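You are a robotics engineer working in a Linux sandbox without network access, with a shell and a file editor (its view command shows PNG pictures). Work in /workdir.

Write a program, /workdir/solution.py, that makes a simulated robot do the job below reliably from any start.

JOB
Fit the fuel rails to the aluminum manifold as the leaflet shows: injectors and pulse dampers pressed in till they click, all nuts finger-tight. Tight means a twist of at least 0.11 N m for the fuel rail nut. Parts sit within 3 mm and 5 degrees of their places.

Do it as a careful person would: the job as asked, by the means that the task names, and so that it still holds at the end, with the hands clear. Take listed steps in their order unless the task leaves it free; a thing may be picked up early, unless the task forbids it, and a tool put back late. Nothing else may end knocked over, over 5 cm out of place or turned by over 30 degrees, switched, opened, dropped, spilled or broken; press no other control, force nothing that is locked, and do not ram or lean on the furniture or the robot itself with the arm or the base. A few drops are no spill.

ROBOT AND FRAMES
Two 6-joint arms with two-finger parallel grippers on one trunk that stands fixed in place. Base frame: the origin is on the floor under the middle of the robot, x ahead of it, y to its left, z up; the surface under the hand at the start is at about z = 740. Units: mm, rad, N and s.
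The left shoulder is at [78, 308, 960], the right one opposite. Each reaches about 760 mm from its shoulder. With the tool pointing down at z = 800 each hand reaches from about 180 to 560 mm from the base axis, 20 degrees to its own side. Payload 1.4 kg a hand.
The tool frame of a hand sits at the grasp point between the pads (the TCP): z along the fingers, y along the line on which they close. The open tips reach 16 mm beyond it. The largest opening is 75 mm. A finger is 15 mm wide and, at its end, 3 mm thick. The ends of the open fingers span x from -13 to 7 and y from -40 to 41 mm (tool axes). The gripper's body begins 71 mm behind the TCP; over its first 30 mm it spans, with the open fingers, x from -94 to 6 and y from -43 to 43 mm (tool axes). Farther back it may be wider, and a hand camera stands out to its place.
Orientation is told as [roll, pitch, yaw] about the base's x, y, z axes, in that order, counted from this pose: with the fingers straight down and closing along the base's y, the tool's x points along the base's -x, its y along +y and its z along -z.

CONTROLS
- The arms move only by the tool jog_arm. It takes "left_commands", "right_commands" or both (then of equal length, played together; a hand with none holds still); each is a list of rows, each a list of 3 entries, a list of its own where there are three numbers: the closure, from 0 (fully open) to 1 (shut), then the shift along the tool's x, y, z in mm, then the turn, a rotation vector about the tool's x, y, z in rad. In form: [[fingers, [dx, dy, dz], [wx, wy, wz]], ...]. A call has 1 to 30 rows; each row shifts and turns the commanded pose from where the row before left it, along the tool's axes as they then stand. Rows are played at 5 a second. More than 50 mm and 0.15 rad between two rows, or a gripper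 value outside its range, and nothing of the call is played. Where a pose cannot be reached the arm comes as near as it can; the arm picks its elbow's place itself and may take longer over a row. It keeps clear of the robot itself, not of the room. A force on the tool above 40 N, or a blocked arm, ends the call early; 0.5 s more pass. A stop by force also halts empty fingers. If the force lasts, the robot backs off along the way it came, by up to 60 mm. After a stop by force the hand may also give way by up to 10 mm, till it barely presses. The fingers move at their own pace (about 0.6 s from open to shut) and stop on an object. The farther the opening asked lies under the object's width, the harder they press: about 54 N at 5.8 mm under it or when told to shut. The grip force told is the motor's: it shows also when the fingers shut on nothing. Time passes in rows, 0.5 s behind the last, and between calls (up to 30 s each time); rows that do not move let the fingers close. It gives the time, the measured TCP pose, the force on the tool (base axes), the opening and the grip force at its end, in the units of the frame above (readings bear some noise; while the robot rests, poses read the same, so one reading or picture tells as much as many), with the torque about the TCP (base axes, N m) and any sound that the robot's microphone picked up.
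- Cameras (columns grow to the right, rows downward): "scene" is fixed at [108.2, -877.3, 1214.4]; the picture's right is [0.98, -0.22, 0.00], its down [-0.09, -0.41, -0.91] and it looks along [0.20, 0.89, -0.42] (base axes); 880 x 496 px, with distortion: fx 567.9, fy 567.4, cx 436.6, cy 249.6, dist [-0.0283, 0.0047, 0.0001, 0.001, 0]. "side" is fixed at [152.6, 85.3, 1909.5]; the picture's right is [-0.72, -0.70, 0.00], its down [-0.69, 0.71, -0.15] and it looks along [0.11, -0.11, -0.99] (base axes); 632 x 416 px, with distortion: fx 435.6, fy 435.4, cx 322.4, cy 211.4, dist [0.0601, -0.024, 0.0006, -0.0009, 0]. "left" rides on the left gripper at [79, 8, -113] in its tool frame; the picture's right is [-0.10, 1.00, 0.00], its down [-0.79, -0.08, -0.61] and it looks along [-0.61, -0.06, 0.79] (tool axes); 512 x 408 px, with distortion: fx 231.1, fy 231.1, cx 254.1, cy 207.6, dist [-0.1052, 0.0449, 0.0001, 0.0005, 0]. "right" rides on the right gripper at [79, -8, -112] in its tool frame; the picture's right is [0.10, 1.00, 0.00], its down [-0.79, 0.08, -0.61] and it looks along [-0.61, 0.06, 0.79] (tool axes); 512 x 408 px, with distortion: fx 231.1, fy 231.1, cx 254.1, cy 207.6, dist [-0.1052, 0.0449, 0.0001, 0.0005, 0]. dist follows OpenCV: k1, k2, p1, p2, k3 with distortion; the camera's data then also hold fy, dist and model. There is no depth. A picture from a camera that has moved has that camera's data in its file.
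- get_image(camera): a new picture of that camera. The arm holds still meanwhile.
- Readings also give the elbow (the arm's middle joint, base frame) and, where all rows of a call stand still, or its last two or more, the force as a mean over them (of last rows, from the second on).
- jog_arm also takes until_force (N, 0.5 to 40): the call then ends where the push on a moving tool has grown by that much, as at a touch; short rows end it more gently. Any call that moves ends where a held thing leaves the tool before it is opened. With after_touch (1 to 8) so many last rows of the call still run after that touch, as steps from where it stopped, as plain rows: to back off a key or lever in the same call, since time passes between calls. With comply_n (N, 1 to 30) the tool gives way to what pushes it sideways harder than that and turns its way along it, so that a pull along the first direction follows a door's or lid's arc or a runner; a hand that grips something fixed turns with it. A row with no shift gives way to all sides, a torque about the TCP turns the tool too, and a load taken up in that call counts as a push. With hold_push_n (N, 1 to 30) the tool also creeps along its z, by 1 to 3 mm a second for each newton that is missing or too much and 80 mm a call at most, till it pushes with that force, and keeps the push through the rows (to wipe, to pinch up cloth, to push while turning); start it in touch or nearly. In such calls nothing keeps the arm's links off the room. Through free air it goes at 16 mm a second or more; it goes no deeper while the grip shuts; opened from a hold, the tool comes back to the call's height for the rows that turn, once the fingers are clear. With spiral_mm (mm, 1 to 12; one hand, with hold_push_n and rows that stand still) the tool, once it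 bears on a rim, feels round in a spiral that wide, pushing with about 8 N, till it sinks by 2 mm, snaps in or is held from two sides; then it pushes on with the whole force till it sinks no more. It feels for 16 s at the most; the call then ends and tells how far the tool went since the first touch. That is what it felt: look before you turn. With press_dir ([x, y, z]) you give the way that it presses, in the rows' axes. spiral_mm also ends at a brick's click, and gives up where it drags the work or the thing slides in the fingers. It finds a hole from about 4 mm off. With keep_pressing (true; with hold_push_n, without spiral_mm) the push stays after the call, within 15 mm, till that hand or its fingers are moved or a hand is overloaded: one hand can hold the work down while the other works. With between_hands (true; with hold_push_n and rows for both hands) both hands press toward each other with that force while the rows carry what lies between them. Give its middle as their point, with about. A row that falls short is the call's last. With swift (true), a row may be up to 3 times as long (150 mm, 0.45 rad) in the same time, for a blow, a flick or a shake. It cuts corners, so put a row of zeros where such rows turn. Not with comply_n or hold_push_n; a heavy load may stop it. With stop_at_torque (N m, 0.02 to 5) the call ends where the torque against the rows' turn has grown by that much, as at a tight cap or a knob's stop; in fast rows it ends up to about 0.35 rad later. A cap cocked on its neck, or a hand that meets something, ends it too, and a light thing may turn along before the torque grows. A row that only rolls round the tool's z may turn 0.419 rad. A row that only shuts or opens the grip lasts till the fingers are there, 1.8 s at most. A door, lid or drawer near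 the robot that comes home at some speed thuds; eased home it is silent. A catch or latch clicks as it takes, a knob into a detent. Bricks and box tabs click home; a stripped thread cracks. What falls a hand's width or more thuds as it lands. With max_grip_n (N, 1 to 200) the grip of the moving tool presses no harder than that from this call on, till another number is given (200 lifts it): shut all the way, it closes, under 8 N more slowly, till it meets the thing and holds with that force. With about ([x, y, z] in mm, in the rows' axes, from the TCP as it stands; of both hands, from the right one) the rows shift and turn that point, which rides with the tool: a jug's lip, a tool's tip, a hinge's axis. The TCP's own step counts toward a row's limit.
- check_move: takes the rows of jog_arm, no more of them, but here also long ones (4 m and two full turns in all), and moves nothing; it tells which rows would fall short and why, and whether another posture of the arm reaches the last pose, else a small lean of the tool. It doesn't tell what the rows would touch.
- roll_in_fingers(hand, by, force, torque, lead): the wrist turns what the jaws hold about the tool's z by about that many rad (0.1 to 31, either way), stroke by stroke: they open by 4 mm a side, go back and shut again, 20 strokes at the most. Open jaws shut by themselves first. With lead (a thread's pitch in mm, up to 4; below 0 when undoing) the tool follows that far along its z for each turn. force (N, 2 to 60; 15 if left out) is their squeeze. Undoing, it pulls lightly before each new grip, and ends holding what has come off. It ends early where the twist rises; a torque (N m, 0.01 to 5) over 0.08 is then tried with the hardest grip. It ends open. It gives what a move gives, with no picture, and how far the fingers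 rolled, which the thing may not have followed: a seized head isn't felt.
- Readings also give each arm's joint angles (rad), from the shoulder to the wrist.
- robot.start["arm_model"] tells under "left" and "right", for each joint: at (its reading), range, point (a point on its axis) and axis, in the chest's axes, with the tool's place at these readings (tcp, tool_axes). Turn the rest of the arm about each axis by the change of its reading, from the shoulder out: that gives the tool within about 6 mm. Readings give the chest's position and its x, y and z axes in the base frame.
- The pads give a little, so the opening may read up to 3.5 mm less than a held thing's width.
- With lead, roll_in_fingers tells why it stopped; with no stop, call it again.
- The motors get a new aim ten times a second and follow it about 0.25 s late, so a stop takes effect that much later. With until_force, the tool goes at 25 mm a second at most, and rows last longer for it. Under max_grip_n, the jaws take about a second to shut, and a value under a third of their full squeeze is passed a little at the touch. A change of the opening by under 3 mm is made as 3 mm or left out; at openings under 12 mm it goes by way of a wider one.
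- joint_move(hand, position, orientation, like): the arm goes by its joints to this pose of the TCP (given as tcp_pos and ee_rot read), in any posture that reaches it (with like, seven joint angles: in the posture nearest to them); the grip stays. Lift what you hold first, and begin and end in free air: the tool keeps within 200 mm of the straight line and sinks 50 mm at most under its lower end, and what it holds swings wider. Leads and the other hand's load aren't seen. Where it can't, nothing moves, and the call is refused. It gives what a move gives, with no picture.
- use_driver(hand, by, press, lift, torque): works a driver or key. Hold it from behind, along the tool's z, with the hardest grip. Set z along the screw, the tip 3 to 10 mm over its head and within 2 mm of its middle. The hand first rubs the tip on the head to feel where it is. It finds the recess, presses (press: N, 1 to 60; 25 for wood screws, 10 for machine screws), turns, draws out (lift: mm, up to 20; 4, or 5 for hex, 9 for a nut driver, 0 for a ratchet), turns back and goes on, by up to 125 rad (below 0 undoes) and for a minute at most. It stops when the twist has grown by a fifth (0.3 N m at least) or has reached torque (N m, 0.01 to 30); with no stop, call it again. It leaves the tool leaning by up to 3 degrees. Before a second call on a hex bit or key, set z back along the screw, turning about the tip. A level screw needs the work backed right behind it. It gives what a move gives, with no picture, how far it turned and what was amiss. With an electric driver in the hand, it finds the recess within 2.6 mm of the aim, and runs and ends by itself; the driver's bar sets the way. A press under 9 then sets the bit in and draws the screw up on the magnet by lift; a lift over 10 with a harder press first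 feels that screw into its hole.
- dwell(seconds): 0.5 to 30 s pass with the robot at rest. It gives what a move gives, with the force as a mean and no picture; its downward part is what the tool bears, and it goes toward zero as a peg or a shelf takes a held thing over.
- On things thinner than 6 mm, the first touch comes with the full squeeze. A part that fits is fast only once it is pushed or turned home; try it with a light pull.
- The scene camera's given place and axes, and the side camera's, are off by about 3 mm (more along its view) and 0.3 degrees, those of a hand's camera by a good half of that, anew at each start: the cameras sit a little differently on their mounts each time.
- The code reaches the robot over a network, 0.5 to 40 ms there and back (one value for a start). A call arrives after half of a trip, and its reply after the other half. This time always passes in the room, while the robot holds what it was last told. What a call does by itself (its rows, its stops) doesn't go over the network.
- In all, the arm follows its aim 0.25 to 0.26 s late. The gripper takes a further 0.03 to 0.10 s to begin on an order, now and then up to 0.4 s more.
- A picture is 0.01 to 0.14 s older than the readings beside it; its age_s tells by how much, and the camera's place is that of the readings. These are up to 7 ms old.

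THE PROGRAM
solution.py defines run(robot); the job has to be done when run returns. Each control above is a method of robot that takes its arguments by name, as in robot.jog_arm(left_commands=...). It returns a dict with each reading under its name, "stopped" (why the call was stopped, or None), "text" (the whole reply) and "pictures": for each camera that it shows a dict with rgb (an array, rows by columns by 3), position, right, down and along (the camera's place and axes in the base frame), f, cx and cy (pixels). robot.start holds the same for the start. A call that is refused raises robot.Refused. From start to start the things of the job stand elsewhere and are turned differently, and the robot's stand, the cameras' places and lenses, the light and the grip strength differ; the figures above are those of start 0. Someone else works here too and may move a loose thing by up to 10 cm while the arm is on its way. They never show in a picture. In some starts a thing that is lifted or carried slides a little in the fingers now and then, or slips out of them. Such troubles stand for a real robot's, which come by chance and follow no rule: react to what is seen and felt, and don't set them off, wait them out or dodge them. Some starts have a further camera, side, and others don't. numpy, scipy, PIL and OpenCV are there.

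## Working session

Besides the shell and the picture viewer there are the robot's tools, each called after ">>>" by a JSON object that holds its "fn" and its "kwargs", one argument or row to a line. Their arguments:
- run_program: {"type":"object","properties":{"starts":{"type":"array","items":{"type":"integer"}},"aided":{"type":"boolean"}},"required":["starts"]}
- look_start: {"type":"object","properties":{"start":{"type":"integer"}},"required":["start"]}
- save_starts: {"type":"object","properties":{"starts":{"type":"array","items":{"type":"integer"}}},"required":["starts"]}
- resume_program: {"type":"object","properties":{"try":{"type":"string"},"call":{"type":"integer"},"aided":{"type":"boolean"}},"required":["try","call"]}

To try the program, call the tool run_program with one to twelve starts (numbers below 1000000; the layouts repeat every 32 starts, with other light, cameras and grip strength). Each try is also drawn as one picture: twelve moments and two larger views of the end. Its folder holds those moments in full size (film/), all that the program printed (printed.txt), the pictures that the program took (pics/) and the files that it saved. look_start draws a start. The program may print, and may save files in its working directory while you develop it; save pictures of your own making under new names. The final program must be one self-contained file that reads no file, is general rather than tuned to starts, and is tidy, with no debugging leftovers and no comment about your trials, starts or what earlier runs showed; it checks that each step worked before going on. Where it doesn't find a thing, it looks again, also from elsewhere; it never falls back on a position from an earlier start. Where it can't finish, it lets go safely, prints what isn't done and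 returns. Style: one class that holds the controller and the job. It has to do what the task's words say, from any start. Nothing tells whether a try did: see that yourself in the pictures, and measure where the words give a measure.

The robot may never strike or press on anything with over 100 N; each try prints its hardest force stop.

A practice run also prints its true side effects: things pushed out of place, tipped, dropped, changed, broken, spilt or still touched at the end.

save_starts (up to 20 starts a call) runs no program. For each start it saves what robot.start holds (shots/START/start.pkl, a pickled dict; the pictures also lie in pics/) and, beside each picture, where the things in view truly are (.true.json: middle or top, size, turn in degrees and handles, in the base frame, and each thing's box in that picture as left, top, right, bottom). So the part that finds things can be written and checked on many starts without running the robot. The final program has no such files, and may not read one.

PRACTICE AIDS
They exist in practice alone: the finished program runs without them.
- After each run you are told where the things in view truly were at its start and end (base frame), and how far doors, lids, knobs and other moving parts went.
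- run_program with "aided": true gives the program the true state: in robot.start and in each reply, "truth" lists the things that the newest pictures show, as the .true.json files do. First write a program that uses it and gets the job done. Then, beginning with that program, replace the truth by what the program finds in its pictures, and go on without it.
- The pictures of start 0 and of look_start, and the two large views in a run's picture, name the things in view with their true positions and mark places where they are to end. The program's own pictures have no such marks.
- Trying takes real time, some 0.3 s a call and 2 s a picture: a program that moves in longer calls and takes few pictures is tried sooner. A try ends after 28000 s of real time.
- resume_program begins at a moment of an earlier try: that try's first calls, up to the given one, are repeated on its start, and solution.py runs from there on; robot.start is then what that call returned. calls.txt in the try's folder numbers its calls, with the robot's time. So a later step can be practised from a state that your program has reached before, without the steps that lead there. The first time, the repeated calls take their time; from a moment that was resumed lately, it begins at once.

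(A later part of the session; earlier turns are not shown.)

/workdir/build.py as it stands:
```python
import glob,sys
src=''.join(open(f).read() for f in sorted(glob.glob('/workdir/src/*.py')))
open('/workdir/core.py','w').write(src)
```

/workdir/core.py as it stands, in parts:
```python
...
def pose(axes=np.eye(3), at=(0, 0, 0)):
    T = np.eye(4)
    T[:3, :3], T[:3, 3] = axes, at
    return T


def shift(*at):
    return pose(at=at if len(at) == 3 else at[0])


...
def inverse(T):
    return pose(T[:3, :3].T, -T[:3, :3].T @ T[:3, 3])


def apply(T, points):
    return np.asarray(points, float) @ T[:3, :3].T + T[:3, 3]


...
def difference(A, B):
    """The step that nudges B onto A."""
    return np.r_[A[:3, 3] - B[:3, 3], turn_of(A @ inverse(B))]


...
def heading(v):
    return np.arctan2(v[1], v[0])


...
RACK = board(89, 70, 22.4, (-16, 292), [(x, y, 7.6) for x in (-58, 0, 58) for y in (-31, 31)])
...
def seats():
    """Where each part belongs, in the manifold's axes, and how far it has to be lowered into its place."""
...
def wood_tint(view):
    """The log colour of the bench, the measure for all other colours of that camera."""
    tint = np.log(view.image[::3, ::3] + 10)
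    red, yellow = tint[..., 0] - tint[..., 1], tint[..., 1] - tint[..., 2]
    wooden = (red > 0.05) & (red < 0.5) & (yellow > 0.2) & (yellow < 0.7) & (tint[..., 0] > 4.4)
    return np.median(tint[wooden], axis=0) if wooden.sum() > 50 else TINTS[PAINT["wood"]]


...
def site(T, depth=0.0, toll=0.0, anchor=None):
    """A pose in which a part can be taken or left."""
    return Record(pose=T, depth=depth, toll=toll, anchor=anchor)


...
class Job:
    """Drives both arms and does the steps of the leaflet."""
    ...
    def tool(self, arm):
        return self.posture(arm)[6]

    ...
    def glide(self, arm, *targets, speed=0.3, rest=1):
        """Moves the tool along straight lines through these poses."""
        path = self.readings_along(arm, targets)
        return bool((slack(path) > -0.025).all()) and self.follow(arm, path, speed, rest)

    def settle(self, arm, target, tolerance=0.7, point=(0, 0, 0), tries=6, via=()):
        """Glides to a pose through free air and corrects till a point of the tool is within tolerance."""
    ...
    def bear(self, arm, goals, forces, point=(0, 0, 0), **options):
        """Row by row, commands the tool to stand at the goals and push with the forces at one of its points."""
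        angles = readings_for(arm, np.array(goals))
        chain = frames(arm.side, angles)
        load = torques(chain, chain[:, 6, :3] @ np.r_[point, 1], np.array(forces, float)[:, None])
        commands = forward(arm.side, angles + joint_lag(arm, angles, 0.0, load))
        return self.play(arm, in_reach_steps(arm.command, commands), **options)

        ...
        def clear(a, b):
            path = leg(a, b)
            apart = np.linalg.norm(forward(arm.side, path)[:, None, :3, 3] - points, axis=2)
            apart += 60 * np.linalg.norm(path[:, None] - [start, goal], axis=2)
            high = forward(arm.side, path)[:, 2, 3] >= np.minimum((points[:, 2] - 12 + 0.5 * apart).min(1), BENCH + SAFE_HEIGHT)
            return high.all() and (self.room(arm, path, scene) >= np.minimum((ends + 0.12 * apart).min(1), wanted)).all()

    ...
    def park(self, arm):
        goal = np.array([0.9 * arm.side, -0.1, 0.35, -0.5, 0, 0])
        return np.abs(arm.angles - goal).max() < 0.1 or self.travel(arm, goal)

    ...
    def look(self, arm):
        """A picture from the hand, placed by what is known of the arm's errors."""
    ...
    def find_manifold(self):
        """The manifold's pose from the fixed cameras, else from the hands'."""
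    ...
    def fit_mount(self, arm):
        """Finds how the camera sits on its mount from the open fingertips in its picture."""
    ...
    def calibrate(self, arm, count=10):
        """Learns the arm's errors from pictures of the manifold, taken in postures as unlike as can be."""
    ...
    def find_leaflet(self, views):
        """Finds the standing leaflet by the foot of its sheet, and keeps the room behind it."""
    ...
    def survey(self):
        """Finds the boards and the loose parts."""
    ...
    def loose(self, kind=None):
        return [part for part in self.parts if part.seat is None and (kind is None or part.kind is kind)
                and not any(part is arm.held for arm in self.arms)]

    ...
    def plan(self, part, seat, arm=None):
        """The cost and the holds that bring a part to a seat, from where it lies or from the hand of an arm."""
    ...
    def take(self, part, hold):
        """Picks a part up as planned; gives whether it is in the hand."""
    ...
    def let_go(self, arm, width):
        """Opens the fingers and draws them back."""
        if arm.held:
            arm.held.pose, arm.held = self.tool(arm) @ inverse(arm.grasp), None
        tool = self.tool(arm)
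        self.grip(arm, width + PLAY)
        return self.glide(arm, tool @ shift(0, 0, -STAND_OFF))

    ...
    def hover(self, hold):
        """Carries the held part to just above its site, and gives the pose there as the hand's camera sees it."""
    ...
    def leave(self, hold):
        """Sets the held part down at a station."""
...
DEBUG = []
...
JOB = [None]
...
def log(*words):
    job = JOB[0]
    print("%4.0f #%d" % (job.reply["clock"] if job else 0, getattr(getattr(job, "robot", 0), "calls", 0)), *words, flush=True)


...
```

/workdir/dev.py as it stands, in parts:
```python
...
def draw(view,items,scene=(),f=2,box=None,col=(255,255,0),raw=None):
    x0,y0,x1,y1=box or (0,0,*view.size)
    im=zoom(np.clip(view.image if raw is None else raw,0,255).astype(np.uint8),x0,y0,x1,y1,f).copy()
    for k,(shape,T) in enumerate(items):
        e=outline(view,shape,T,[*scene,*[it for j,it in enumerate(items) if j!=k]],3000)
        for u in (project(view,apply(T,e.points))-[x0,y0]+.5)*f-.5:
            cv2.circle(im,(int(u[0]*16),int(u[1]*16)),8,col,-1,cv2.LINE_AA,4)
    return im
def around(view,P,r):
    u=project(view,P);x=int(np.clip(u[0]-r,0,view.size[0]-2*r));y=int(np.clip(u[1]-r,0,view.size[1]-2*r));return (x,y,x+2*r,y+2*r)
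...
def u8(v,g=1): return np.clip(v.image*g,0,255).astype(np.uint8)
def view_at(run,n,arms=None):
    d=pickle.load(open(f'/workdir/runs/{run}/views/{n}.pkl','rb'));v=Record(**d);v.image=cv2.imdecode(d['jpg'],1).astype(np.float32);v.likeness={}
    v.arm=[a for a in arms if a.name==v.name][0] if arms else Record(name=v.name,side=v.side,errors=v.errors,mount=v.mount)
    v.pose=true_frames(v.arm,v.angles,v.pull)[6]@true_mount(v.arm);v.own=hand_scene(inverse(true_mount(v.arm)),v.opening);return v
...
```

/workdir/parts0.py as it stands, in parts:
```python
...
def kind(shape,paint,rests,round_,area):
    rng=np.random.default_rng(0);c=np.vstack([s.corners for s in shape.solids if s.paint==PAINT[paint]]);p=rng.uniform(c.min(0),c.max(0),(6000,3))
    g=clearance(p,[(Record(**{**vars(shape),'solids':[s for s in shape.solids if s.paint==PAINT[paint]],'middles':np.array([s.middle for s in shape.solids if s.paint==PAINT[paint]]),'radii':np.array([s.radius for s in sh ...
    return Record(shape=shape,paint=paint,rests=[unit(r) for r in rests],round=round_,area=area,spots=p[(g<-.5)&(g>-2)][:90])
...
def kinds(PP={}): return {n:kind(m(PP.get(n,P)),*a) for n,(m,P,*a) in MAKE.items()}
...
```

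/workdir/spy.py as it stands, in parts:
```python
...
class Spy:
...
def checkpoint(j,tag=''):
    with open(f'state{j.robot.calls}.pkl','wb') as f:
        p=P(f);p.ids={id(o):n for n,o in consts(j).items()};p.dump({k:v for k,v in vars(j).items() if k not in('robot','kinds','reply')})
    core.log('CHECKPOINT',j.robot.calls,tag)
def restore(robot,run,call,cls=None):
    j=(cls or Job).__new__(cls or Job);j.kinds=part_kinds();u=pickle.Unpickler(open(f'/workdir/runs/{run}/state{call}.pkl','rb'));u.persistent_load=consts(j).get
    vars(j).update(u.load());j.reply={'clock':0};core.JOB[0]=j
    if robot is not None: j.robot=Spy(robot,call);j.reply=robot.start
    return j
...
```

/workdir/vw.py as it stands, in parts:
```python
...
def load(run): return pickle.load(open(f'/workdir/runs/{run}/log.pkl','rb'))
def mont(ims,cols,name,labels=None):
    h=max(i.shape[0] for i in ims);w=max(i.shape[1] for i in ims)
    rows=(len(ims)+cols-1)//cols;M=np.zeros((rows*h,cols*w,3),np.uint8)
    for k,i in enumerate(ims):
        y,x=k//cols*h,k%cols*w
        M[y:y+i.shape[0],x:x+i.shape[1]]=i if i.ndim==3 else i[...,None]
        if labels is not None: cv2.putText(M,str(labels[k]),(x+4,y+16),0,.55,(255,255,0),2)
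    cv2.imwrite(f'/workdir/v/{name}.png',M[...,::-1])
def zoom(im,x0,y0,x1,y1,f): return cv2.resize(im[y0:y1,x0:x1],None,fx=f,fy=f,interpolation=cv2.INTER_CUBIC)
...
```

```bash
cd /workdir; cat dev.py vw.py ed.py t3.py t5.py; ls runs; ls start0/pics
```

```text
import subprocess,pickle,sys,time,os
exec(open('/workdir/build.py').read())
from core import *
from vw import *
np.set_printoptions(precision=2,suppress=True,linewidth=170)
def draw(view,items,scene=(),f=2,box=None,col=(255,255,0),raw=None):
    x0,y0,x1,y1=box or (0,0,*view.size)
    im=zoom(np.clip(view.image if raw is None else raw,0,255).astype(np.uint8),x0,y0,x1,y1,f).copy()
    for k,(shape,T) in enumerate(items):
        e=outline(view,shape,T,[*scene,*[it for j,it in enumerate(items) if j!=k]],3000)
        for u in (project(view,apply(T,e.points))-[x0,y0]+.5)*f-.5:
            cv2.circle(im,(int(u[0]*16),int(u[1]*16)),8,col,-1,cv2.LINE_AA,4)
    return im
def around(view,P,r):
    u=project(view,P);x=int(np.clip(u[0]-r,0,view.size[0]-2*r));y=int(np.clip(u[1]-r,0,view.size[1]-2*r));return (x,y,x+2*r,y+2*r)
def motions(B,alt):
    DP=np.zeros((len(alt),len(B.points),3))
    for i,s in enumerate(B.solids):
        m=np.flatnonzero(B.owners==i)
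        if not len(m): continue
        a,b=s.edges[:,0],s.edges[:,1];t=np.clip(((B.points[m][:,None]-a)*(b-a)).sum(2)/((b-a)**2).sum(1),0,1)
        j=np.linalg.norm(a+t[...,None]*(b-a)-B.points[m][:,None],axis=2).argmin(1);t=t[np.arange(len(m)),j][:,None]
        for k,S in enumerate(alt):
            c=S[i].corners
            if c.shape==s.corners.shape and np.allclose(c,s.corners): continue
            d=lambda p:c[np.linalg.norm(p[:,None]-c,axis=2).argmin(1)]-p
            DP[k,m]=np.clip(((1-t)*d(a[j])+t*d(b[j]))/.05,-3,3)
    return DP
def calibrate(make,P,free,groups,iters=5,reaches=(4,3,2,2,2),sig=2.0,verbose=True):
    """groups: list of Record(views,pose,prior,scene); refines shape parameters and each group's pose."""
    P=dict(P);P00=dict(P)
    for g in groups: g.mean=getattr(g,'mean',g.pose)
    for it in range(iters):
        reach=reaches[min(it,len(reaches)-1)];B=make(P);alt=[make({**P,k:P[k]+.05}).solids for k in free];n=len(free)
        DP=motions(B,alt)
        H=np.eye(n)/sig**2;b=-np.array([P[k]-P00[k] for k in free])/sig**2;sc=[]
        for g in groups:
            r=fit(g.views,B,g.pose,g.prior,getattr(g,'scene',()),reaches=(reach,reach),mean=g.mean,most=1200);g.pose=r.pose;g.score=r.score;sc.append(r.score)
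            A=np.zeros((6+n,6+n));c=np.zeros(6+n);A[:6,:6]=g.prior;c[:6]=-g.prior@difference(g.pose,g.mean)
            for v in g.views:
                e=outline(v,B,g.pose,getattr(g,'scene',()),1200)
                if len(e.rows)<4: continue
                f=find_edges(v,e,g.pose,reach);J=slopes(v,apply(g.pose,e.points),f.normal,g.pose[:3,3]);own=B.owners[e.rows]
                Js=np.einsum('nj,knj->nk',J[:,:3]@g.pose[:3,:3],DP[:,e.rows])
                J=np.c_[J,Js];w=e.weights*f.strength/(1+(f.offset/(reach/3))**2)**2
                A+=J.T@(J*w[:,None]);c+=J.T@(w*f.offset)
            K=A[6:,:6]@np.linalg.inv(A[:6,:6]);H+=A[6:,6:]-K@A[:6,6:];b+=c[6:]-K@c[:6]
        d=np.linalg.solve(H,b)*1.3
        for k,x in zip(free,d): P[k]+=x
        if verbose: print('score',round(np.mean(sc),3),'step',round(np.abs(d).max(),2))
    sd=np.sqrt(np.diag(np.linalg.inv(H)))
    print(' '.join(f'{k}={P[k]:.2f}({s:.2f})' for k,s in zip(free,sd)))
    return P
def views_of(run,f='views.pkl'):
    arms,man,V=pickle.load(open(f'/workdir/runs/{run}/{f}','rb'))
    for v in V:
        v.image=v.image.astype(np.float32);v.likeness={};v.arm=[a for a in arms if a.name==v.name][0]
        v.pose=true_frames(v.arm,v.angles,v.pull)[6]@true_mount(v.arm);v.own=hand_scene(inverse(true_mount(v.arm)),getattr(v,'opening',75))
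    return arms,man,V
def u8(v,g=1): return np.clip(v.image*g,0,255).astype(np.uint8)
def view_at(run,n,arms=None):
    d=pickle.load(open(f'/workdir/runs/{run}/views/{n}.pkl','rb'));v=Record(**d);v.image=cv2.imdecode(d['jpg'],1).astype(np.float32);v.likeness={}
    v.arm=[a for a in arms if a.name==v.name][0] if arms else Record(name=v.name,side=v.side,errors=v.errors,mount=v.mount)
    v.pose=true_frames(v.arm,v.angles,v.pull)[6]@true_mount(v.arm);v.own=hand_scene(inverse(true_mount(v.arm)),v.opening);return v
def numbers(run): return sorted(int(f[:-4]) for f in os.listdir(f'/workdir/runs/{run}/views'))
import pickle,cv2,numpy as np,sys
def load(run): return pickle.load(open(f'/workdir/runs/{run}/log.pkl','rb'))
def mont(ims,cols,name,labels=None):
    h=max(i.shape[0] for i in ims);w=max(i.shape[1] for i in ims)
    rows=(len(ims)+cols-1)//cols;M=np.zeros((rows*h,cols*w,3),np.uint8)
    for k,i in enumerate(ims):
        y,x=k//cols*h,k%cols*w
        M[y:y+i.shape[0],x:x+i.shape[1]]=i if i.ndim==3 else i[...,None]
        if labels is not None: cv2.putText(M,str(labels[k]),(x+4,y+16),0,.55,(255,255,0),2)
    cv2.imwrite(f'/workdir/v/{name}.png',M[...,::-1])
def zoom(im,x0,y0,x1,y1,f): return cv2.resize(im[y0:y1,x0:x1],None,fx=f,fy=f,interpolation=cv2.INTER_CUBIC)
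def grid(im,f=2,x0=0,y0=0,x1=512,y1=260,step=20):
    z=zoom(im,x0,y0,x1,y1,f).copy()
    for x in range((x0+step-1)//step*step,x1,step):
        for y in range((y0+step-1)//step*step,y1,step):
            cv2.circle(z,(int((x-x0+.5)*f),int((y-y0+.5)*f)),1,(255,255,0),-1)
        if x%(2*step)==0: cv2.putText(z,str(x),(int((x-x0)*f)-10,10),0,.35,(255,255,0),1)
    for y in range((y0+step-1)//step*step,y1,step):
        if y%(2*step)==0: cv2.putText(z,str(y),(0,int((y-y0)*f)+4),0,.35,(255,255,0),1)
    return z
def sub(f,a,b):
    f='/workdir/src/'+f if '/' not in f else f
    s=open(f).read();assert s.count(a)==1,(s.count(a),a);open(f,'w').write(s.replace(a,b))
def between(f,a,b,new):
    "replace from the start of a up to (not including) b"
    f='/workdir/src/'+f if '/' not in f else f
    s=open(f).read();assert s.count(a)==1,(s.count(a),a);i=s.index(a);j=s.index(b,i+len(a)) if b else len(s);open(f,'w').write(s[:i]+new+s[j:])
from spy import *
CP={0:77,3:78,8:86,13:86,22:80,31:84}
TR=pickle.load(open('truth.pkl','rb'))
def setup(n):
    r=f'012_start{n}';j=restore(None,r,CP[n]);L=int([l for l in open(f'runs/{r}/out.txt') if 'SWEEP' in l][0].split('#')[1].split()[0])
    V=[view_at(r,k,j.arms) for k in numbers(r) if k>L];lg=core.log;core.log=lambda *a:0
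    j.boards=[(b,find_board(V,b,j.manifold)) for b in (RACK,TRAY)];core.log=lg
    return j,V

def report(j,n):
    out=[];used=set();ds=[];m=j.manifold[:3,3];off=(m-(m/50).round()*50)*[1,1,0]
    for t in TR[n]:
        k=[x for x in ('injector','spacer','nut','damper','rail') if x in t['name']][0];c=np.array(t['centre'])+off
        D=[(np.linalg.norm(apply(p.pose,p.kind.shape.middle)-c),i) for i,p in enumerate(j.parts) if p.kind.name==k]
        d,i=min(D,default=(999,0))
        if d>25: out.append(f'MISS {k} {c.round()}');continue
        used.add(i);p=j.parts[i];tilt=np.degrees(np.arccos(np.clip(p.pose[2,2],-1,1)));ds.append(round(d))
        if abs(tilt-t['tilt'])>20 and not(k=='spacer' and tilt>160): out.append(f'TILT {k} {c.round()} {t["tilt"]} {tilt:.0f} m{p.merit:.2f}')
        elif k in('injector','rail') and t['tilt']<20 and abs(wrap(heading(p.pose[:3,0])-np.radians(t['yaw'])))>.2: out.append(f'YAW {k} {c} {t["yaw"]} {np.degrees(heading(p.pose[:3,0])):.0f}')
    for i,p in enumerate(j.parts):
        if i not in used: out.append(f'extra {p.kind.name} {p.pose[:3,3].round()} t{np.degrees(np.arccos(np.clip(p.pose[2,2],-1,1))):.0f} m{p.merit:.2f}')
    print(n,ds,'; '.join(out))
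from t3 import *
def tell(h):
    T=h.pose@h.grasp;a=h.site.anchor
    return f"{h.arm.name[0]}@{'rack' if a is RACK else 'seat' if a else ''}{h.pose[:2,3].round().astype(int)} t{np.degrees(np.arccos(np.clip(h.pose[2,2],-1,1))):.0f} l{np.degrees(np.arccos(-T[2,2])):.0f} w{h.width:.0f}"
if __name__=='__main__':
  for n in eval(sys.argv[1]):
    j,V=setup(n)
    for v in V: j.notice(v)
    for name,k in j.kinds.items():
        for s,p in zip(j.seats[name],j.loose(k)):
            t=time.time();c,H=j.plan(p,s);print(n,name,round(c,1),f'{time.time()-t:.1f}s',' | '.join(tell(h) for h in H))
            p.pose=j.manifold@s.place;p.seat=s
003_start8
004_start0
005_start0
006_start0
007_start0
008_start0
009_start0
009_start8
010_start0
011_start0
012_start0
012_start13
012_start22
012_start3
012_start31
012_start8
000_left.json
000_left.png
000_right.json
000_right.png
000_scene.json
000_scene.png
000_side.json
000_side.png
```

View /workdir/start0/pics/000_scene.png

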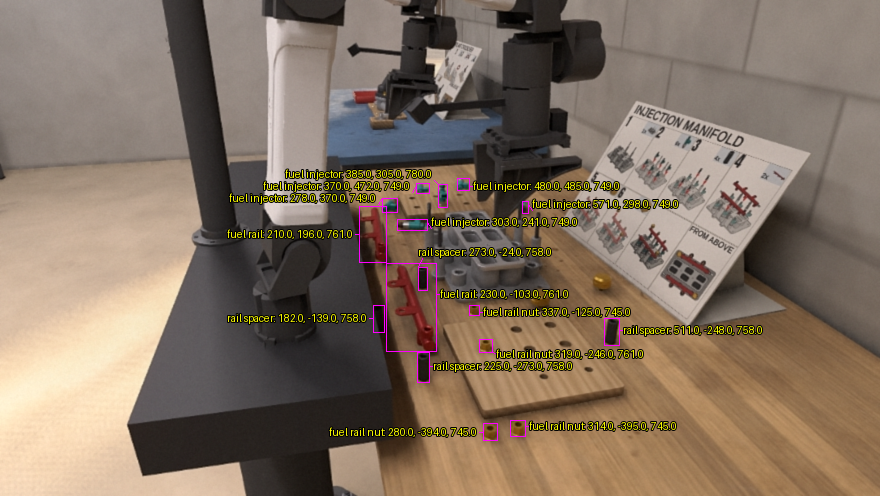

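```bash
cd /workdir; cat > exp.py <<'E'
from spy import *
def run(robot):
    j=Job(Spy(robot));core.JOB[0]=j
    try:
        V=j.find_manifold()
        for v in V: v.wood=wood_tint(v)
        for a in j.arms: j.fit_mount(a);j.park(a)
        for a in j.arms: V+=j.calibrate(a)[::2];j.park(a)
        j.find_leaflet(V);del V
        log('SWEEP')
        j.survey();core.DEBUG.clear()
        checkpoint(j);log(time.process_time())
        for p in j.parts: log(p.kind.name,p.pose[:3,3],round(np.degrees(np.arccos(np.clip(p.pose[2,2],-1,1)))),round(p.merit,2))
    except Exception: traceback.print_exc()
E
python build.py
```

```text
(no output)
```

>>> {"fn": "run_program", "kwargs": {
  "starts": [0,3]
}}

```text
start 0: the program ran to its end; ended at 229 s after 103 calls; force stops 0; side effects: none; picture: runs/013_start0/film.png
truly, at the start (base frame, mm): rail spacer middle [225.0, -273.0, 758.0], turned 24.0 degrees; rail spacer middle [182.0, -139.0, 758.0], turned -68.0 degrees; rail spacer middle [273.0, -24.0, 758.0], turned 93.0 degrees; rail spacer middle [511.0, -248.0, 758.0], turned 125.0 degrees; fuel rail middle [210.0, 196.0, 761.0], turned -94.0 degrees; fuel rail middle [230.0, -103.0, 761.0], turned -90.0 degrees; fuel injector middle [480.0, 485.0, 749.0], turned -16.0 degrees; fuel injector middle [571.0, 298.0, 749.0], turned 160.0 degrees; fuel injector middle [303.0, 241.0, 749.0], turned 75.0 degrees; fuel injector middle [385.0, 305.0, 780.0], turned -90.0 degrees; fuel injector middle [278.0, 370.0, 749.0], turned -32.0 degrees; fuel injector middle [370.0, 472.0, 749.0], turned -8.0 degrees; fuel rail nut middle [280.0, -394.0, 745.0], turned -89.0 degrees; fuel rail nut middle [319.0, -246.0, 761.0], turned -76.0 degrees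; fuel rail nut middle [314.0, -395.0, 745.0], turned -66.0 degrees; fuel rail nut middle [337.0, -125.0, 745.0], turned -96.0 degrees
truly, at the end (base frame, mm): rail spacer middle [225.0, -273.0, 758.0], turned 24.0 degrees; rail spacer middle [182.0, -139.0, 758.0], turned -68.0 degrees; rail spacer middle [273.0, -24.0, 758.0], turned 93.0 degrees; rail spacer middle [511.0, -248.0, 758.0], turned 125.0 degrees; fuel rail middle [210.0, 196.0, 761.0], turned -94.0 degrees; fuel rail middle [230.0, -103.0, 761.0], turned -90.0 degrees; fuel injector middle [480.0, 485.0, 749.0], turned -16.0 degrees; fuel injector middle [571.0, 298.0, 749.0], turned 160.0 degrees; fuel injector middle [303.0, 241.0, 749.0], turned 75.0 degrees; fuel injector middle [385.0, 305.0, 780.0], turned -90.0 degrees; fuel injector middle [278.0, 370.0, 749.0], turned -32.0 degrees; fuel injector middle [370.0, 472.0, 749.0], turned -8.0 degrees; fuel rail nut middle [280.0, -394.0, 745.0], turned -89.0 degrees; fuel rail nut middle [319.0, -246.0, 761.0], turned -76.0 degrees; fuel rail nut middle [314.0, -395.0, 745.0], turned -66.0 degrees; fuel rail nut middle [337.0, -125.0, 745.0], turned -96.0 degrees

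start 3: the program ran to its end; ended at 200 s after 90 calls; force stops 0; side effects: none; picture: runs/013_start3/film.png
truly, at the start (base frame, mm): rail spacer middle [439.0, -451.0, 758.0], turned 118.0 degrees; rail spacer middle [571.0, -319.0, 758.0], turned 93.0 degrees; rail spacer middle [508.0, -299.0, 758.0], turned 141.0 degrees; rail spacer middle [250.0, -318.0, 758.0], turned 7.0 degrees; fuel rail middle [204.0, 352.0, 761.0], turned -92.0 degrees; fuel rail middle [226.0, -128.0, 761.0], turned -80.0 degrees; fuel injector middle [283.0, 380.0, 749.0], turned -129.0 degrees; fuel injector middle [491.0, 394.0, 749.0], turned -140.0 degrees; fuel injector middle [595.0, 253.0, 749.0], turned -170.0 degrees; fuel injector middle [592.0, 47.0, 749.0], turned 33.0 degrees; fuel injector middle [384.0, 397.0, 749.0], turned -123.0 degrees; fuel injector middle [224.0, 130.0, 749.0], turned -49.0 degrees; fuel rail nut middle [405.0, -414.0, 747.0], turned -89.0 degrees; fuel rail nut middle [333.0, -274.0, 761.0], turned -77.0 degrees; fuel rail nut middle [524.0, -415.0, 745.0], turned 171.0 degrees; fuel rail nut middle [475.0, -449.0, 745.0], turned 30.0 degrees
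truly, at the end (base frame, mm): rail spacer middle [439.0, -451.0, 758.0], turned 118.0 degrees; rail spacer middle [571.0, -319.0, 758.0], turned 93.0 degrees; rail spacer middle [508.0, -299.0, 758.0], turned 141.0 degrees; rail spacer middle [250.0, -318.0, 758.0], turned 7.0 degrees; fuel rail middle [204.0, 352.0, 761.0], turned -92.0 degrees; fuel rail middle [226.0, -128.0, 761.0], turned -80.0 degrees; fuel injector middle [283.0, 380.0, 749.0], turned -129.0 degrees; fuel injector middle [491.0, 394.0, 749.0], turned -140.0 degrees; fuel injector middle [595.0, 253.0, 749.0], turned -170.0 degrees; fuel injector middle [592.0, 47.0, 749.0], turned 33.0 degrees; fuel injector middle [384.0, 397.0, 749.0], turned -123.0 degrees; fuel injector middle [224.0, 130.0, 749.0], turned -49.0 degrees; fuel rail nut middle [405.0, -414.0, 747.0], turned -89.0 degrees; fuel rail nut middle [333.0, -274.0, 761.0], turned -77.0 degrees; fuel rail nut middle [524.0, -415.0, 745.0], turned 171.0 degrees; fuel rail nut middle [475.0, -449.0, 745.0], turned 30.0 degrees
```

```bash
cd /workdir; for n in 0 3; do sed -n '/SWEEP/,$p' runs/013_start$n/out.txt | cut -c1-150; done; grep -h leaflet runs/013*/out.txt
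```

```text
 105 #44 SWEEP
 108 #46 sweep left 546 114 135
 112 #48 sweep left 411 78 87
 115 #50 sweep left 324 94 95
 117 #52 sweep left 229 60 49
 121 #54 sweep left 180 49 58
 124 #56 sweep left 122 30 22
 128 #58 sweep left 100 26 30
 131 #60 sweep left 70 23 27
 136 #62 sweep left 43 19 13
 139 #64 sweep left 30 5 6
 142 #66 sweep left 24 9 2
 147 #68 sweep left 22 3 5
 151 #70 sweep left 17 9 2
 157 #72 sweep left 15 7 1
 161 #74 sweep left 14 7 1
 166 #76 sweep left 13 3 4
 175 #79 sweep right 459 101 126
 177 #81 sweep right 333 102 114
 180 #83 sweep right 219 64 70
 183 #85 sweep right 149 60 69
 186 #87 sweep right 80 34 41
 189 #89 sweep right 39 13 15
 193 #91 sweep right 24 9 9
 198 #93 sweep right 15 7 7
 206 #95 board 0.63 0.45 [-14.78 292.07  -0.  ] -0.0
 206 #95 board 0.38 0.25 [ -27.92 -319.76   -0.  ] 0.026
 229 #103 CHECKPOINT 103 
 229 #103 23.939625923
 229 #103 spacer [ 224.88 -272.68  739.96] 0 0.55
 229 #103 spacer [ 510.16 -247.67  740.13] 0 0.68
 229 #103 damper [575.38 -93.56 767.01] 180 0.8
 229 #103 rail [243.01 -99.45 739.71] 0 0.87
 229 #103 spacer [273.67 -23.38 739.96] 0 0.82
 229 #103 injector [269.08 246.64 750.04] 91 0.65
 229 #103 injector [287.8  401.65 750.21] 91 0.61
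 229 #103 injector [487.08 519.71 750.32] 91 0.56
 229 #103 injector [568.18 266.57 750.06] 91 0.72
 229 #103 injector [368.05 505.95 750.18] 91 0.65
 229 #103 nut [ 336.76 -124.    739.91] 0 0.54
 229 #103 nut [ 318.58 -244.92  756.06] 0 0.65
 229 #103 nut [ 280.02 -391.93  740.1 ] 0 0.28
 229 #103 damper [ 445.13 -131.21  739.95] 0 0.62
 229 #103 nut [ 314.22 -393.45  740.01] 0 0.57
 229 #103 rail [222.4  199.17 738.51] 0 0.78
 229 #103 injector [385.83 311.88 747.98] 0 0.7
 104 #46 SWEEP
 108 #48 sweep left 552 111 126
 111 #50 sweep left 426 101 114
 113 #52 sweep left 312 59 66
 119 #54 sweep left 246 58 72
 124 #56 sweep left 174 54 62
 126 #58 sweep left 112 25 29
 129 #60 sweep left 83 24 20
 132 #62 sweep left 63 17 20
 136 #64 sweep left 43 16 18
 140 #66 sweep left 25 10 13
 150 #69 sweep right 518 113 134
 152 #71 sweep right 384 99 109
 155 #73 sweep right 275 76 81
 158 #75 sweep right 194 54 66
 164 #77 sweep right 128 44 58
 170 #79 sweep right 70 24 32
 173 #81 sweep right 38 13 10
 176 #83 sweep right 28 10 9
 180 #85 sweep right 19 7 8
 184 #86 board 0.57 0.51 [-15.47 293.18  -0.  ] 0.001
 184 #86 board 0.6 0.31 [ -16.01 -297.62   -0.  ] 0.001
 184 #86 gone nut [ 419.04 -400.04  764.01]
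 200 #90 CHECKPOINT 90 
 200 #90 21.085674119
 200 #90 spacer [ 576.64 -317.66  740.02] 0 0.73
 200 #90 damper [ 363.99 -177.06  740.04] 0 0.7
 200 #90 nut [ 414.07 -411.82  748.  ] 82 0.45
 200 #90 spacer [ 443.36 -449.62  740.02] 0 0.81
 200 #90 nut [ 480.56 -447.59  740.09] 0 0.57
 200 #90 nut [ 529.35 -413.74  740.02] 0 0.63
 200 #90 spacer [ 513.09 -297.46  740.1 ] 0 0.78
 200 #90 rail [221.27 358.69 739.52] 1 0.57
 200 #90 injector [316.79 368.35 750.19] 91 0.63
 200 #90 injector [575.43  73.13 750.14] 91 0.56
 200 #90 injector [609.81 224.19 750.03] 91 0.71
 200 #90 injector [249.73 158.21 750.18] 91 0.57
 200 #90 spacer [151.54  88.58 747.59] 90 0.41
 200 #90 injector [419.3  387.2  750.03] 91 0.65
 200 #90 injector [520.98 375.1  750.09] 91 0.68
 200 #90 spacer [138.28 439.85 747.67] 90 0.24
 200 #90 damper [ 213.01 -324.13  755.33] 90 0.42
 200 #90 nut [ 336.01 -272.84  755.99] 0 0.63
 200 #90 spacer [ 253.51 -316.73  739.98] 0 0.82
 200 #90 rail [ 241.49 -122.25  739.34] 1 0.88
 105 #44 leaflet 0.6970532885148985 [632.23 -28.49] 0.0665549668856906
 104 #46 leaflet 0.5610846285608542 [666.15 -34.9 ] 0.0010408169364450918
```

```bash
cd /workdir; cat >> spy.py <<'E'
def tell(h):
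    T=h.pose@h.grasp;a=h.site.anchor
    return f"{h.arm.name[0]}@{'rack' if a is RACK else 'seat' if a else ''}{h.pose[:2,3].round().astype(int)} t{np.degrees(np.arccos(np.clip(h.pose[2,2],-1,1))):.0f} l{np.degrees(np.arccos(-T[2,2])):.0f} w{h.width:.1f}"
class Dbg(list):
    "saves each fit as a small picture instead of keeping it"
    def append(s,item):
        v,k,f=item;os.makedirs('fits',exist_ok=True);n=len(os.listdir('fits'))
        big=k.name in('anchor','rail');box=(0,0,512,300) if big else around(v,apply(f.pose,k.shape.middle),60)
        im=draw(v,[(k.shape,f.pose)],f=1.5 if big else 3,box=box) if not big else draw(v,[(k.shape,f.pose)],f=2,box=box)
        cv2.imwrite(f'fits/{v.number}_{n}_{k.name}.png',im[...,::-1])
def truth(j,name,cam='scene'):
    j.robot.get_image(camera=cam)
    return [t for t in j.robot.truth if name in t['name']]
E
cat > exp.py <<'E'
from spy import *
def run(robot):
    j=restore(robot,'013_start0',103);core.DEBUG=Dbg()
    try:
        k=j.kinds['injector'];p=[p for p in j.loose(k) if p.pose[2,2]>.9][0];s=j.seats['injector'][2]
        c,H=j.plan(p,s);log(c,' | '.join(map(tell,H)))
        while True:
            ok=j.take(p,H[0]);log('take',ok)
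            if not ok: return
            a=H[0].arm
            c,H=j.plan(p,s,a);log(c,' | '.join(map(tell,H)))
            if len(H)==1: break
            log('leave',j.leave(H[0]));H=H[1:]
        checkpoint(j)
        h=H[0];place=j.hover(h);foot=inverse(a.grasp)[:3,3]
        j.settle(a,shift(0,0,h.site.depth+2)@place@a.grasp,.8,foot)
        j.look(a);checkpoint(j);pickle.dump(place,open('place.pkl','wb'))
        def rep(t): log(t,difference(j.tool(a)@inverse(a.grasp),place)*[1,1,1,57,57,57],a.force,a.opening)
        rep('over')
        for z in (10,6,3,0):
            j.glide(a,shift(0,0,z)@place@a.grasp,speed=.15);rep(z)
        for f in (5,10,15,20,25,30):
            j.bear(a,[place@a.grasp]*2,[-f*Z]*2,foot);rep(f'F{f}')
        j.look(a)
        j.bear(a,[place@a.grasp]*3,[0*Z]*3,foot);rep('relax')
        j.let_go(a,h.width);j.look(a)
        log([t for t in truth(j,'injector',a.name)])
    except Exception: traceback.print_exc()
E
python build.py
```

```text
(no output)
```

>>> {"fn": "resume_program", "kwargs": {
  "try": "013_start0",
  "call": 103,
  "aided": true
}}

```text
start 0: the program ran to its end; ended at 265 s after 27 calls; force stops 0; side effects: none; picture: runs/014_start0/film.png
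truly, at the start (base frame, mm): rail spacer middle [225.0, -273.0, 758.0], turned 24.0 degrees; rail spacer middle [182.0, -139.0, 758.0], turned -68.0 degrees; rail spacer middle [273.0, -24.0, 758.0], turned 93.0 degrees; rail spacer middle [511.0, -248.0, 758.0], turned 125.0 degrees; fuel rail middle [210.0, 196.0, 761.0], turned -94.0 degrees; fuel rail middle [230.0, -103.0, 761.0], turned -90.0 degrees; fuel injector middle [480.0, 485.0, 749.0], turned -16.0 degrees; fuel injector middle [571.0, 298.0, 749.0], turned 160.0 degrees; fuel injector middle [303.0, 241.0, 749.0], turned 75.0 degrees; fuel injector middle [385.0, 305.0, 780.0], turned -90.0 degrees; fuel injector middle [278.0, 370.0, 749.0], turned -32.0 degrees; fuel injector middle [370.0, 472.0, 749.0], turned -8.0 degrees; fuel rail nut middle [280.0, -394.0, 745.0], turned -89.0 degrees; fuel rail nut middle [319.0, -246.0, 761.0], turned -76.0 degrees; fuel rail nut middle [314.0, -395.0, 745.0], turned -66.0 degrees; fuel rail nut middle [337.0, -125.0, 745.0], turned -96.0 degrees
truly, at the end (base frame, mm): rail spacer middle [225.0, -273.0, 758.0], turned 24.0 degrees; rail spacer middle [182.0, -139.0, 758.0], turned -68.0 degrees; rail spacer middle [273.0, -24.0, 758.0], turned 93.0 degrees; rail spacer middle [511.0, -248.0, 758.0], turned 125.0 degrees; fuel rail middle [210.0, 196.0, 761.0], turned -94.0 degrees; fuel rail middle [230.0, -103.0, 761.0], turned -90.0 degrees; fuel injector middle [480.0, 485.0, 749.0], turned -16.0 degrees; fuel injector middle [571.0, 298.0, 749.0], turned 160.0 degrees; fuel injector middle [303.0, 241.0, 749.0], turned 75.0 degrees; fuel injector middle [466.0, 134.0, 790.0], turned -94.0 degrees; fuel injector middle [278.0, 370.0, 749.0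], turned -32.0 degrees; fuel injector middle [370.0, 472.0, 749.0], turned -8.0 degrees; fuel rail nut middle [280.0, -394.0, 745.0], turned -89.0 degrees; fuel rail nut middle [319.0, -246.0, 761.0], turned -76.0 degrees; fuel rail nut middle [314.0, -395.0, 745.0], turned -66.0 degrees; fuel rail nut middle [337.0, -125.0, 745.0], turned -96.0 degrees
```

```bash
cd /workdir; cat runs/014_start0/out.txt | cut -c1-250; ls runs/014_start0/fits runs/014_start0
```

```text
 229 #103 3.794801616932009 l@[386 312] t0 l24 w16.4 | l@seat[466 141] t0 l24 w16.4
 240 #106    confirm injector 0.52 [ 0.26  1.25 -0.2 ]
 242 #107       settle 1 [ 0.34 -0.57 -1.29]
 243 #108    shut 15.8 16.4 [ 0.01 -0.31 -1.42]
 244 #110    grasp 7 0.51 107 [-0.87  0.01  0.21] [ 0.53 -2.16  0.32]
 244 #110 take True
 244 #110 1.5560478015225174 l@seat[466 141] t0 l26 w15.8
 244 #110 CHECKPOINT 110 
 250 #112    anchor 0.69 538 [ 0.89 -1.8   0.38 -0.37  0.09 -0.07]
 250 #112    grasp 0 0.57 118 [-0.13  0.02  0.34] [-0.08  0.03  0.5 ]
 251 #113       settle 1 [ 0.01 -0.58 -0.29]
 251 #114 CHECKPOINT 114 
 251 #114 over [-0.01  0.58 16.69  0.26  0.09 -0.05] [-0.7  0.7  2.2] 15.8
 252 #115 10 [-0.28  2.93 10.35  0.14  0.13  0.17] [0.8 0.2 2. ] 15.8
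 254 #116 6 [-0.12  3.69  4.71  0.49  0.13  0.17] [0.5 1.7 2.9] 15.8
 254 #117 3 [0.03 3.32 3.59 0.49 0.08 0.14] [-0.3  2.3  3.8] 15.8
 255 #118 0 [0.04 3.32 3.19 0.49 0.08 0.14] [0.1 2.5 5.9] 15.8
 256 #119 F5 [-0.55  2.43  3.2   0.42  0.24  0.1 ] [-1.   1.   5.5] 15.8
 257 #120 F10 [-1.53  2.62  1.85  0.67  0.42 -0.09] [ 1.4 -0.2 11.1] 15.8
 258 #121 F15 [-1.87  4.33 -0.1   0.74  0.58  0.08] [ 1.6 -0.2 15.5] 15.8
 258 #122 jog_arm None >> heard: snap
 259 #122 F20 [-3.57  2.26 -1.98  0.99  0.67 -0.2 ] [ 1.9  0.5 19.3] 15.8
 260 #123 F25 [-5.67  5.82 -4.9   1.15  1.26  0.1 ] [ 0.1  0.1 23.9] 15.8
 261 #124 F30 [-8.42  5.36 -8.22  1.4   1.74  0.08] [ 0.  -0.4 27. ] 15.8
 262 #126 relax [ 0.21  2.04  2.86  0.67 -0.09 -0.  ] [-3.3  0.7  1.1] 15.8
 265 #130 [{'name': 'fuel injector', 'centre': [480.0, 485.0, 749.0], 'size': [30.0, 19.0, 64.0], 'yaw': -16.0, 'tilt': 92, 'foot_top_z': [737.0, 760.0]}, {'name': 'fuel injector', 'centre': [571.0, 298.0, 749.0], 'size': [30.0, 19.0, 64.0], 'yaw': 1
runs/014_start0:
calls.txt
film
film.png
fits
out.txt
pics
place.pkl
printed.txt
solution.py
state110.pkl
state114.pkl
views

runs/014_start0/fits:
106_0_injector.png
110_1_injector.png
112_2_anchor.png
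112_3_injector.png
```

```bash
cd /workdir; cat > m.py <<'E'
import sys,glob
from dev import *
# m.py run n1 n2 ... : views ; f<n> : fits ; p<n>: pics
r=sys.argv[1];ims=[];L=[]
box=(130,40,390,280);f=2;cols=3
for a in sys.argv[2:]:
    if '=' in a: exec(a);continue
    if a[0]=='f':
        for p in sorted(glob.glob(f'runs/{r}/fits/{a[1:]}_*')): ims.append(cv2.imread(p)[...,::-1]);L.append(p.split('/')[-1][:-4])
    else: ims.append(zoom(u8(view_at(r,int(a))),*box,f));L.append(a)
if os.path.exists('v/a.png'): os.remove('v/a.png')
mont(ims,min(cols,len(ims)),'a',L)
E
export OMP_NUM_THREADS=1; ls runs/014_start0/views; python m.py 014_start0 106 110 112 114 125 129; tail -1 runs/014_start0/out.txt | tr '{' '\n' | grep 790
```

```text
106.pkl
110.pkl
112.pkl
114.pkl
125.pkl
129.pkl
'name': 'fuel injector', 'centre': [466.0, 134.0, 790.0], 'size': [30.0, 19.0, 64.0], 'yaw': -94.0, 'tilt': 0, 'foot_top_z': [758.0, 822.0]}, 
```

View /workdir/v/a.png

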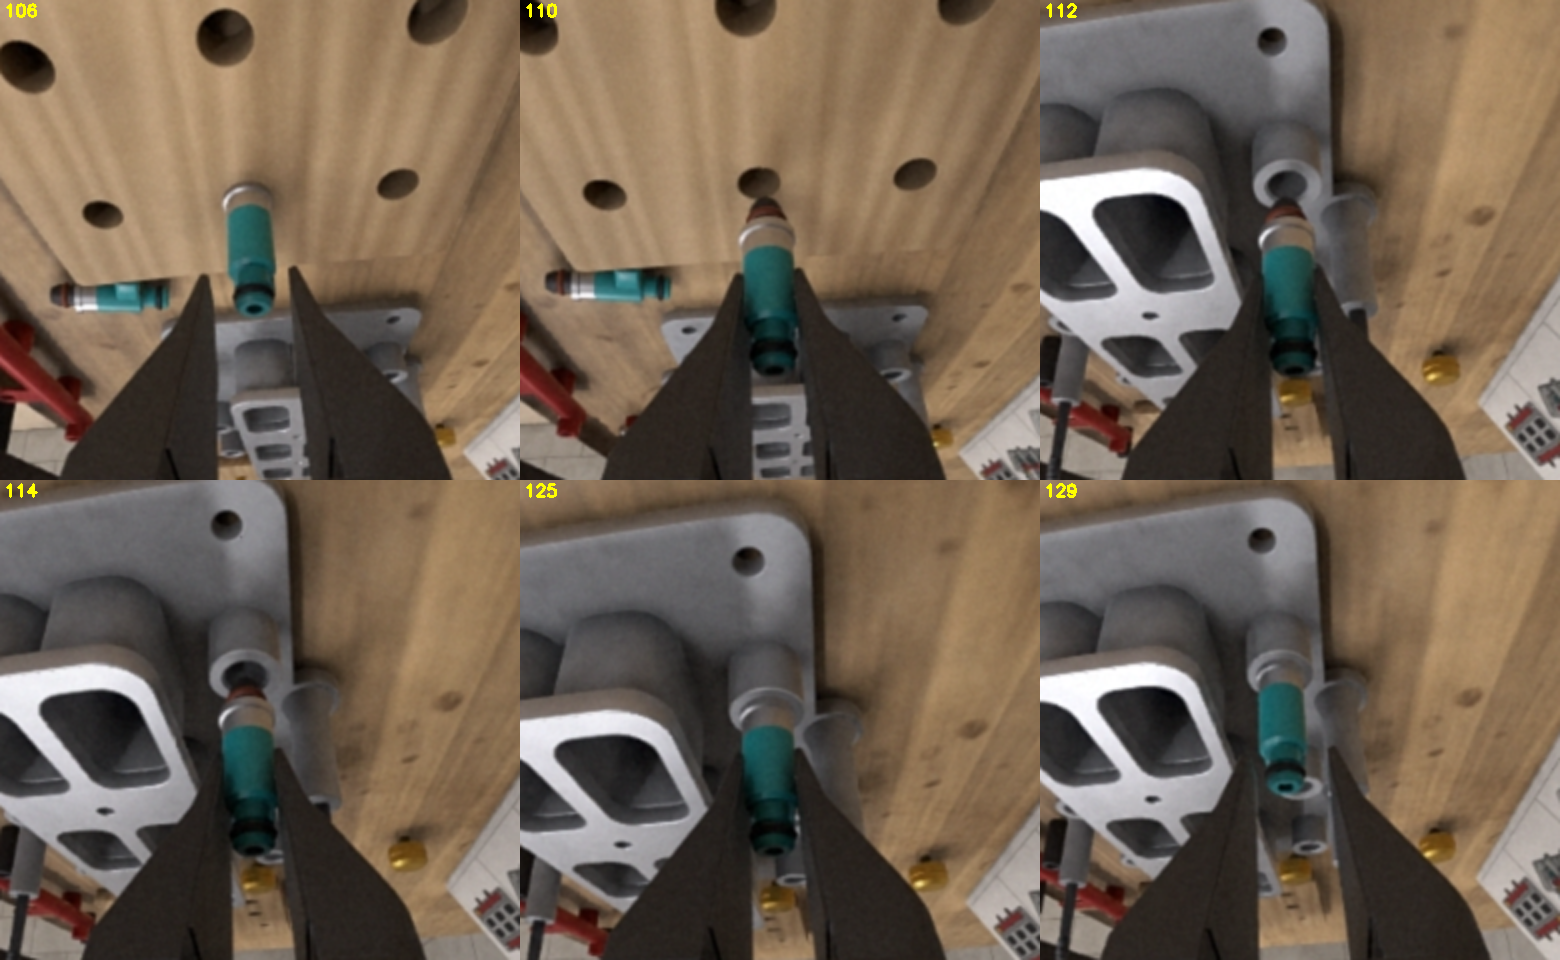

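```bash
cd /workdir; export OMP_NUM_THREADS=1; cat > t6.py <<'E'
from spy import *
j=restore(None,'013_start0',103)
for p in j.loose(j.kinds['injector']): print(p.pose[:3,3],np.degrees(heading(p.pose[:3,0])),np.degrees(heading(p.pose[:3,2])))
j=restore(None,'014_start0',110);a=j.arms[0];print(np.degrees(heading(a.held.pose[:3,0])), np.degrees(heading((j.tool(a)@inverse(a.grasp))[:3,0])))
j=restore(None,'014_start0',114);a=j.arms[0];print(np.degrees(heading((j.tool(a)@inverse(a.grasp))[:3,0])),np.degrees(heading(j.manifold[:3,0])))
print(a.errors[12:24]*1000)
E
python t6.py; cat runs/014_start0/calls.txt | tail -30 | cut -c1-200; python - <<'E'
import pickle
T=pickle.load(open('/workdir/truth.pkl','rb'))
for t in T[0]:
    if 'inj' in t['name']: print(t)
E
```

```text
[269.08 246.64 750.04] 75.3341332590262 -14.895582211956738
[287.8  401.65 750.21] -31.03168419233002 -121.21486790232014
[487.08 519.71 750.32] -15.444575377417632 -105.60598463756283
[568.18 266.57 750.06] 160.50294154046725 70.36797010349204
[368.05 505.95 750.18] -6.099849842613582 -96.29747631680954
[385.83 311.88 747.98] -90.42004283245099 166.88050400665924
-87.17055370726672 -86.74976654114171
-90.12546107514896 -0.005738484935597039
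[ 0.    0.56 -0.1   9.53 11.62 -0.   -3.58 -1.08  0.39  1.3  -2.36 -1.29]
101 226.1 s get_image
102 229.4 s jog_arm
103 229.4 s get_image
104 237.8 s jog_arm
105 240.1 s jog_arm
106 240.1 s get_image
107 241.9 s jog_arm
108 243.1 s jog_arm
109 244.4 s jog_arm
110 244.4 s get_image
111 249.8 s jog_arm
112 249.8 s get_image
113 251.2 s jog_arm
114 251.2 s get_image
115 252.3 s jog_arm
116 253.5 s jog_arm
117 254.4 s jog_arm
118 255.3 s jog_arm
119 256.3 s jog_arm
120 257.2 s jog_arm
121 258.2 s jog_arm
122 259.1 s jog_arm
123 260.0 s jog_arm
124 261.0 s jog_arm
125 261.0 s get_image
126 262.5 s jog_arm
127 263.7 s jog_arm
128 265.0 s jog_arm
129 265.0 s get_image
130 265.1 s get_image
{'name': 'fuel injector', 'centre': [480.0, 485.0, 749.0], 'size': [30.0, 19.0, 64.0], 'yaw': -16.0, 'tilt': 92, 'foot_top_z': [737.0, 760.0], 'box': [293, 219, 319, 236]}
{'name': 'fuel injector', 'centre': [571.0, 298.0, 749.0], 'size': [30.0, 19.0, 64.0], 'yaw': 160.0, 'tilt': 92, 'foot_top_z': [737.0, 760.0], 'box': [204, 264, 235, 278]}
{'name': 'fuel injector', 'centre': [303.0, 241.0, 749.0], 'size': [30.0, 19.0, 64.0], 'yaw': 75.0, 'tilt': 92, 'foot_top_z': [737.0, 760.0], 'box': [134, 129, 159, 172]}
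{'name': 'fuel injector', 'centre': [385.0, 305.0, 780.0], 'size': [30.0, 19.0, 64.0], 'yaw': -90.0, 'tilt': 0, 'foot_top_z': [748.0, 812.0], 'box': [200, 191, 207, 211]}
{'name': 'fuel injector', 'centre': [278.0, 370.0, 749.0], 'size': [30.0, 19.0, 64.0], 'yaw': -32.0, 'tilt': 92, 'foot_top_z': [737.0, 760.0], 'box': [202, 103, 248, 131]}
{'name': 'fuel injector', 'centre': [370.0, 472.0, 749.0], 'size': [30.0, 19.0, 64.0], 'yaw': -8.0, 'tilt': 92, 'foot_top_z': [737.0, 760.0], 'box': [279, 163, 322, 184]}
```

View /workdir/runs/014_start0/film.png

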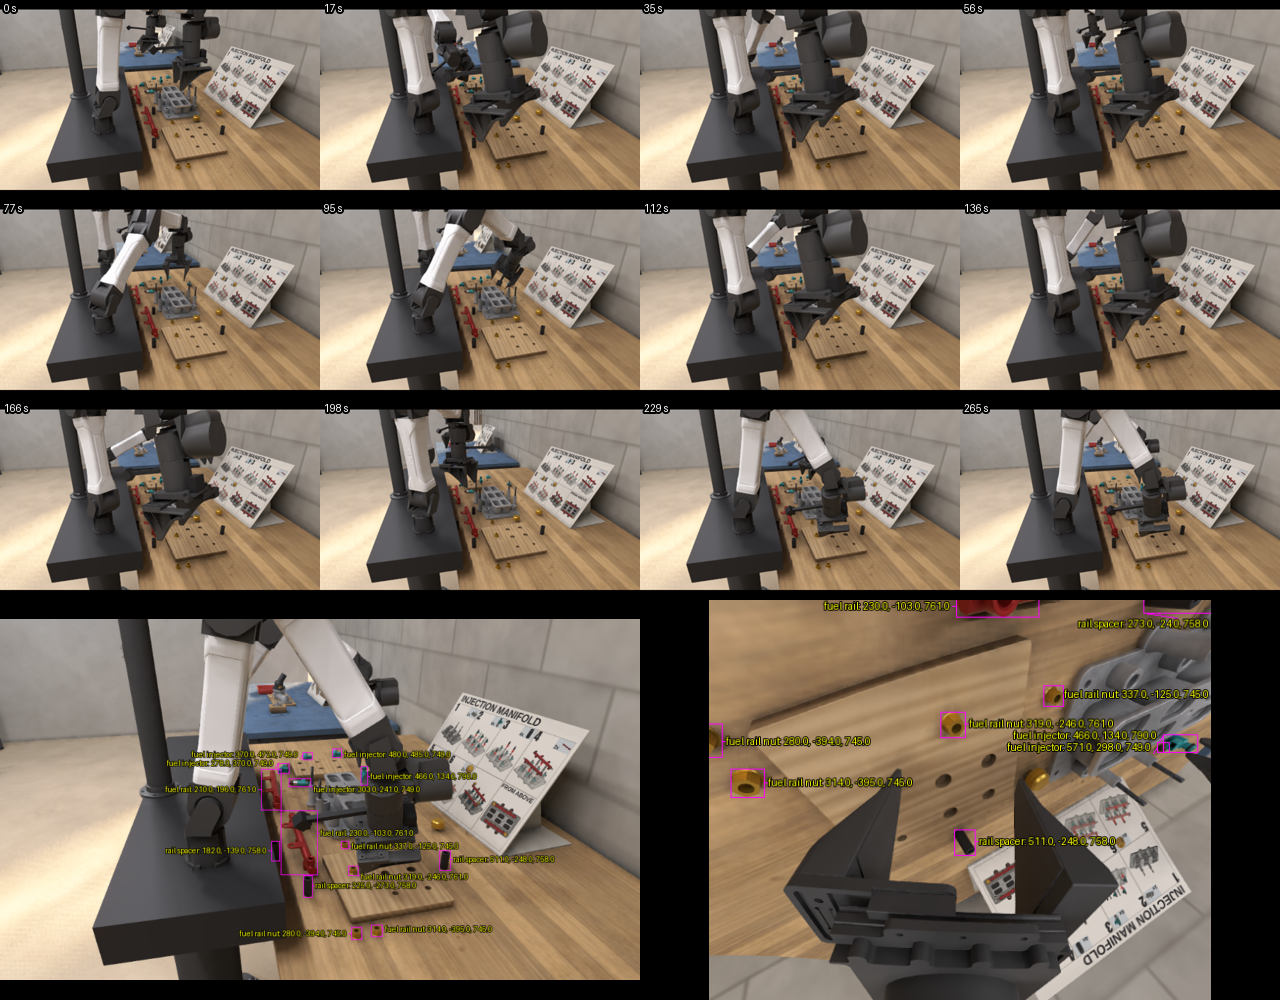

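```bash
cd /workdir; export OMP_NUM_THREADS=1; python - <<'E'
from dev import *
r='014_start0'
a=cv2.imread(f'runs/{r}/fits/112_2_anchor.png')[...,::-1]
ims=[cv2.imread(f'runs/{r}/fits/{n}_injector.png')[...,::-1] for n in('106_0','110_1','112_3')]
M=np.zeros((960,1080,3),np.uint8);M[:600,:1024]=a
for k,i in enumerate(ims): M[600:,k*360:k*360+360]=i
os.remove('v/a.png');cv2.imwrite('v/a.png',M[...,::-1])
E
```

```text
(no output)
```

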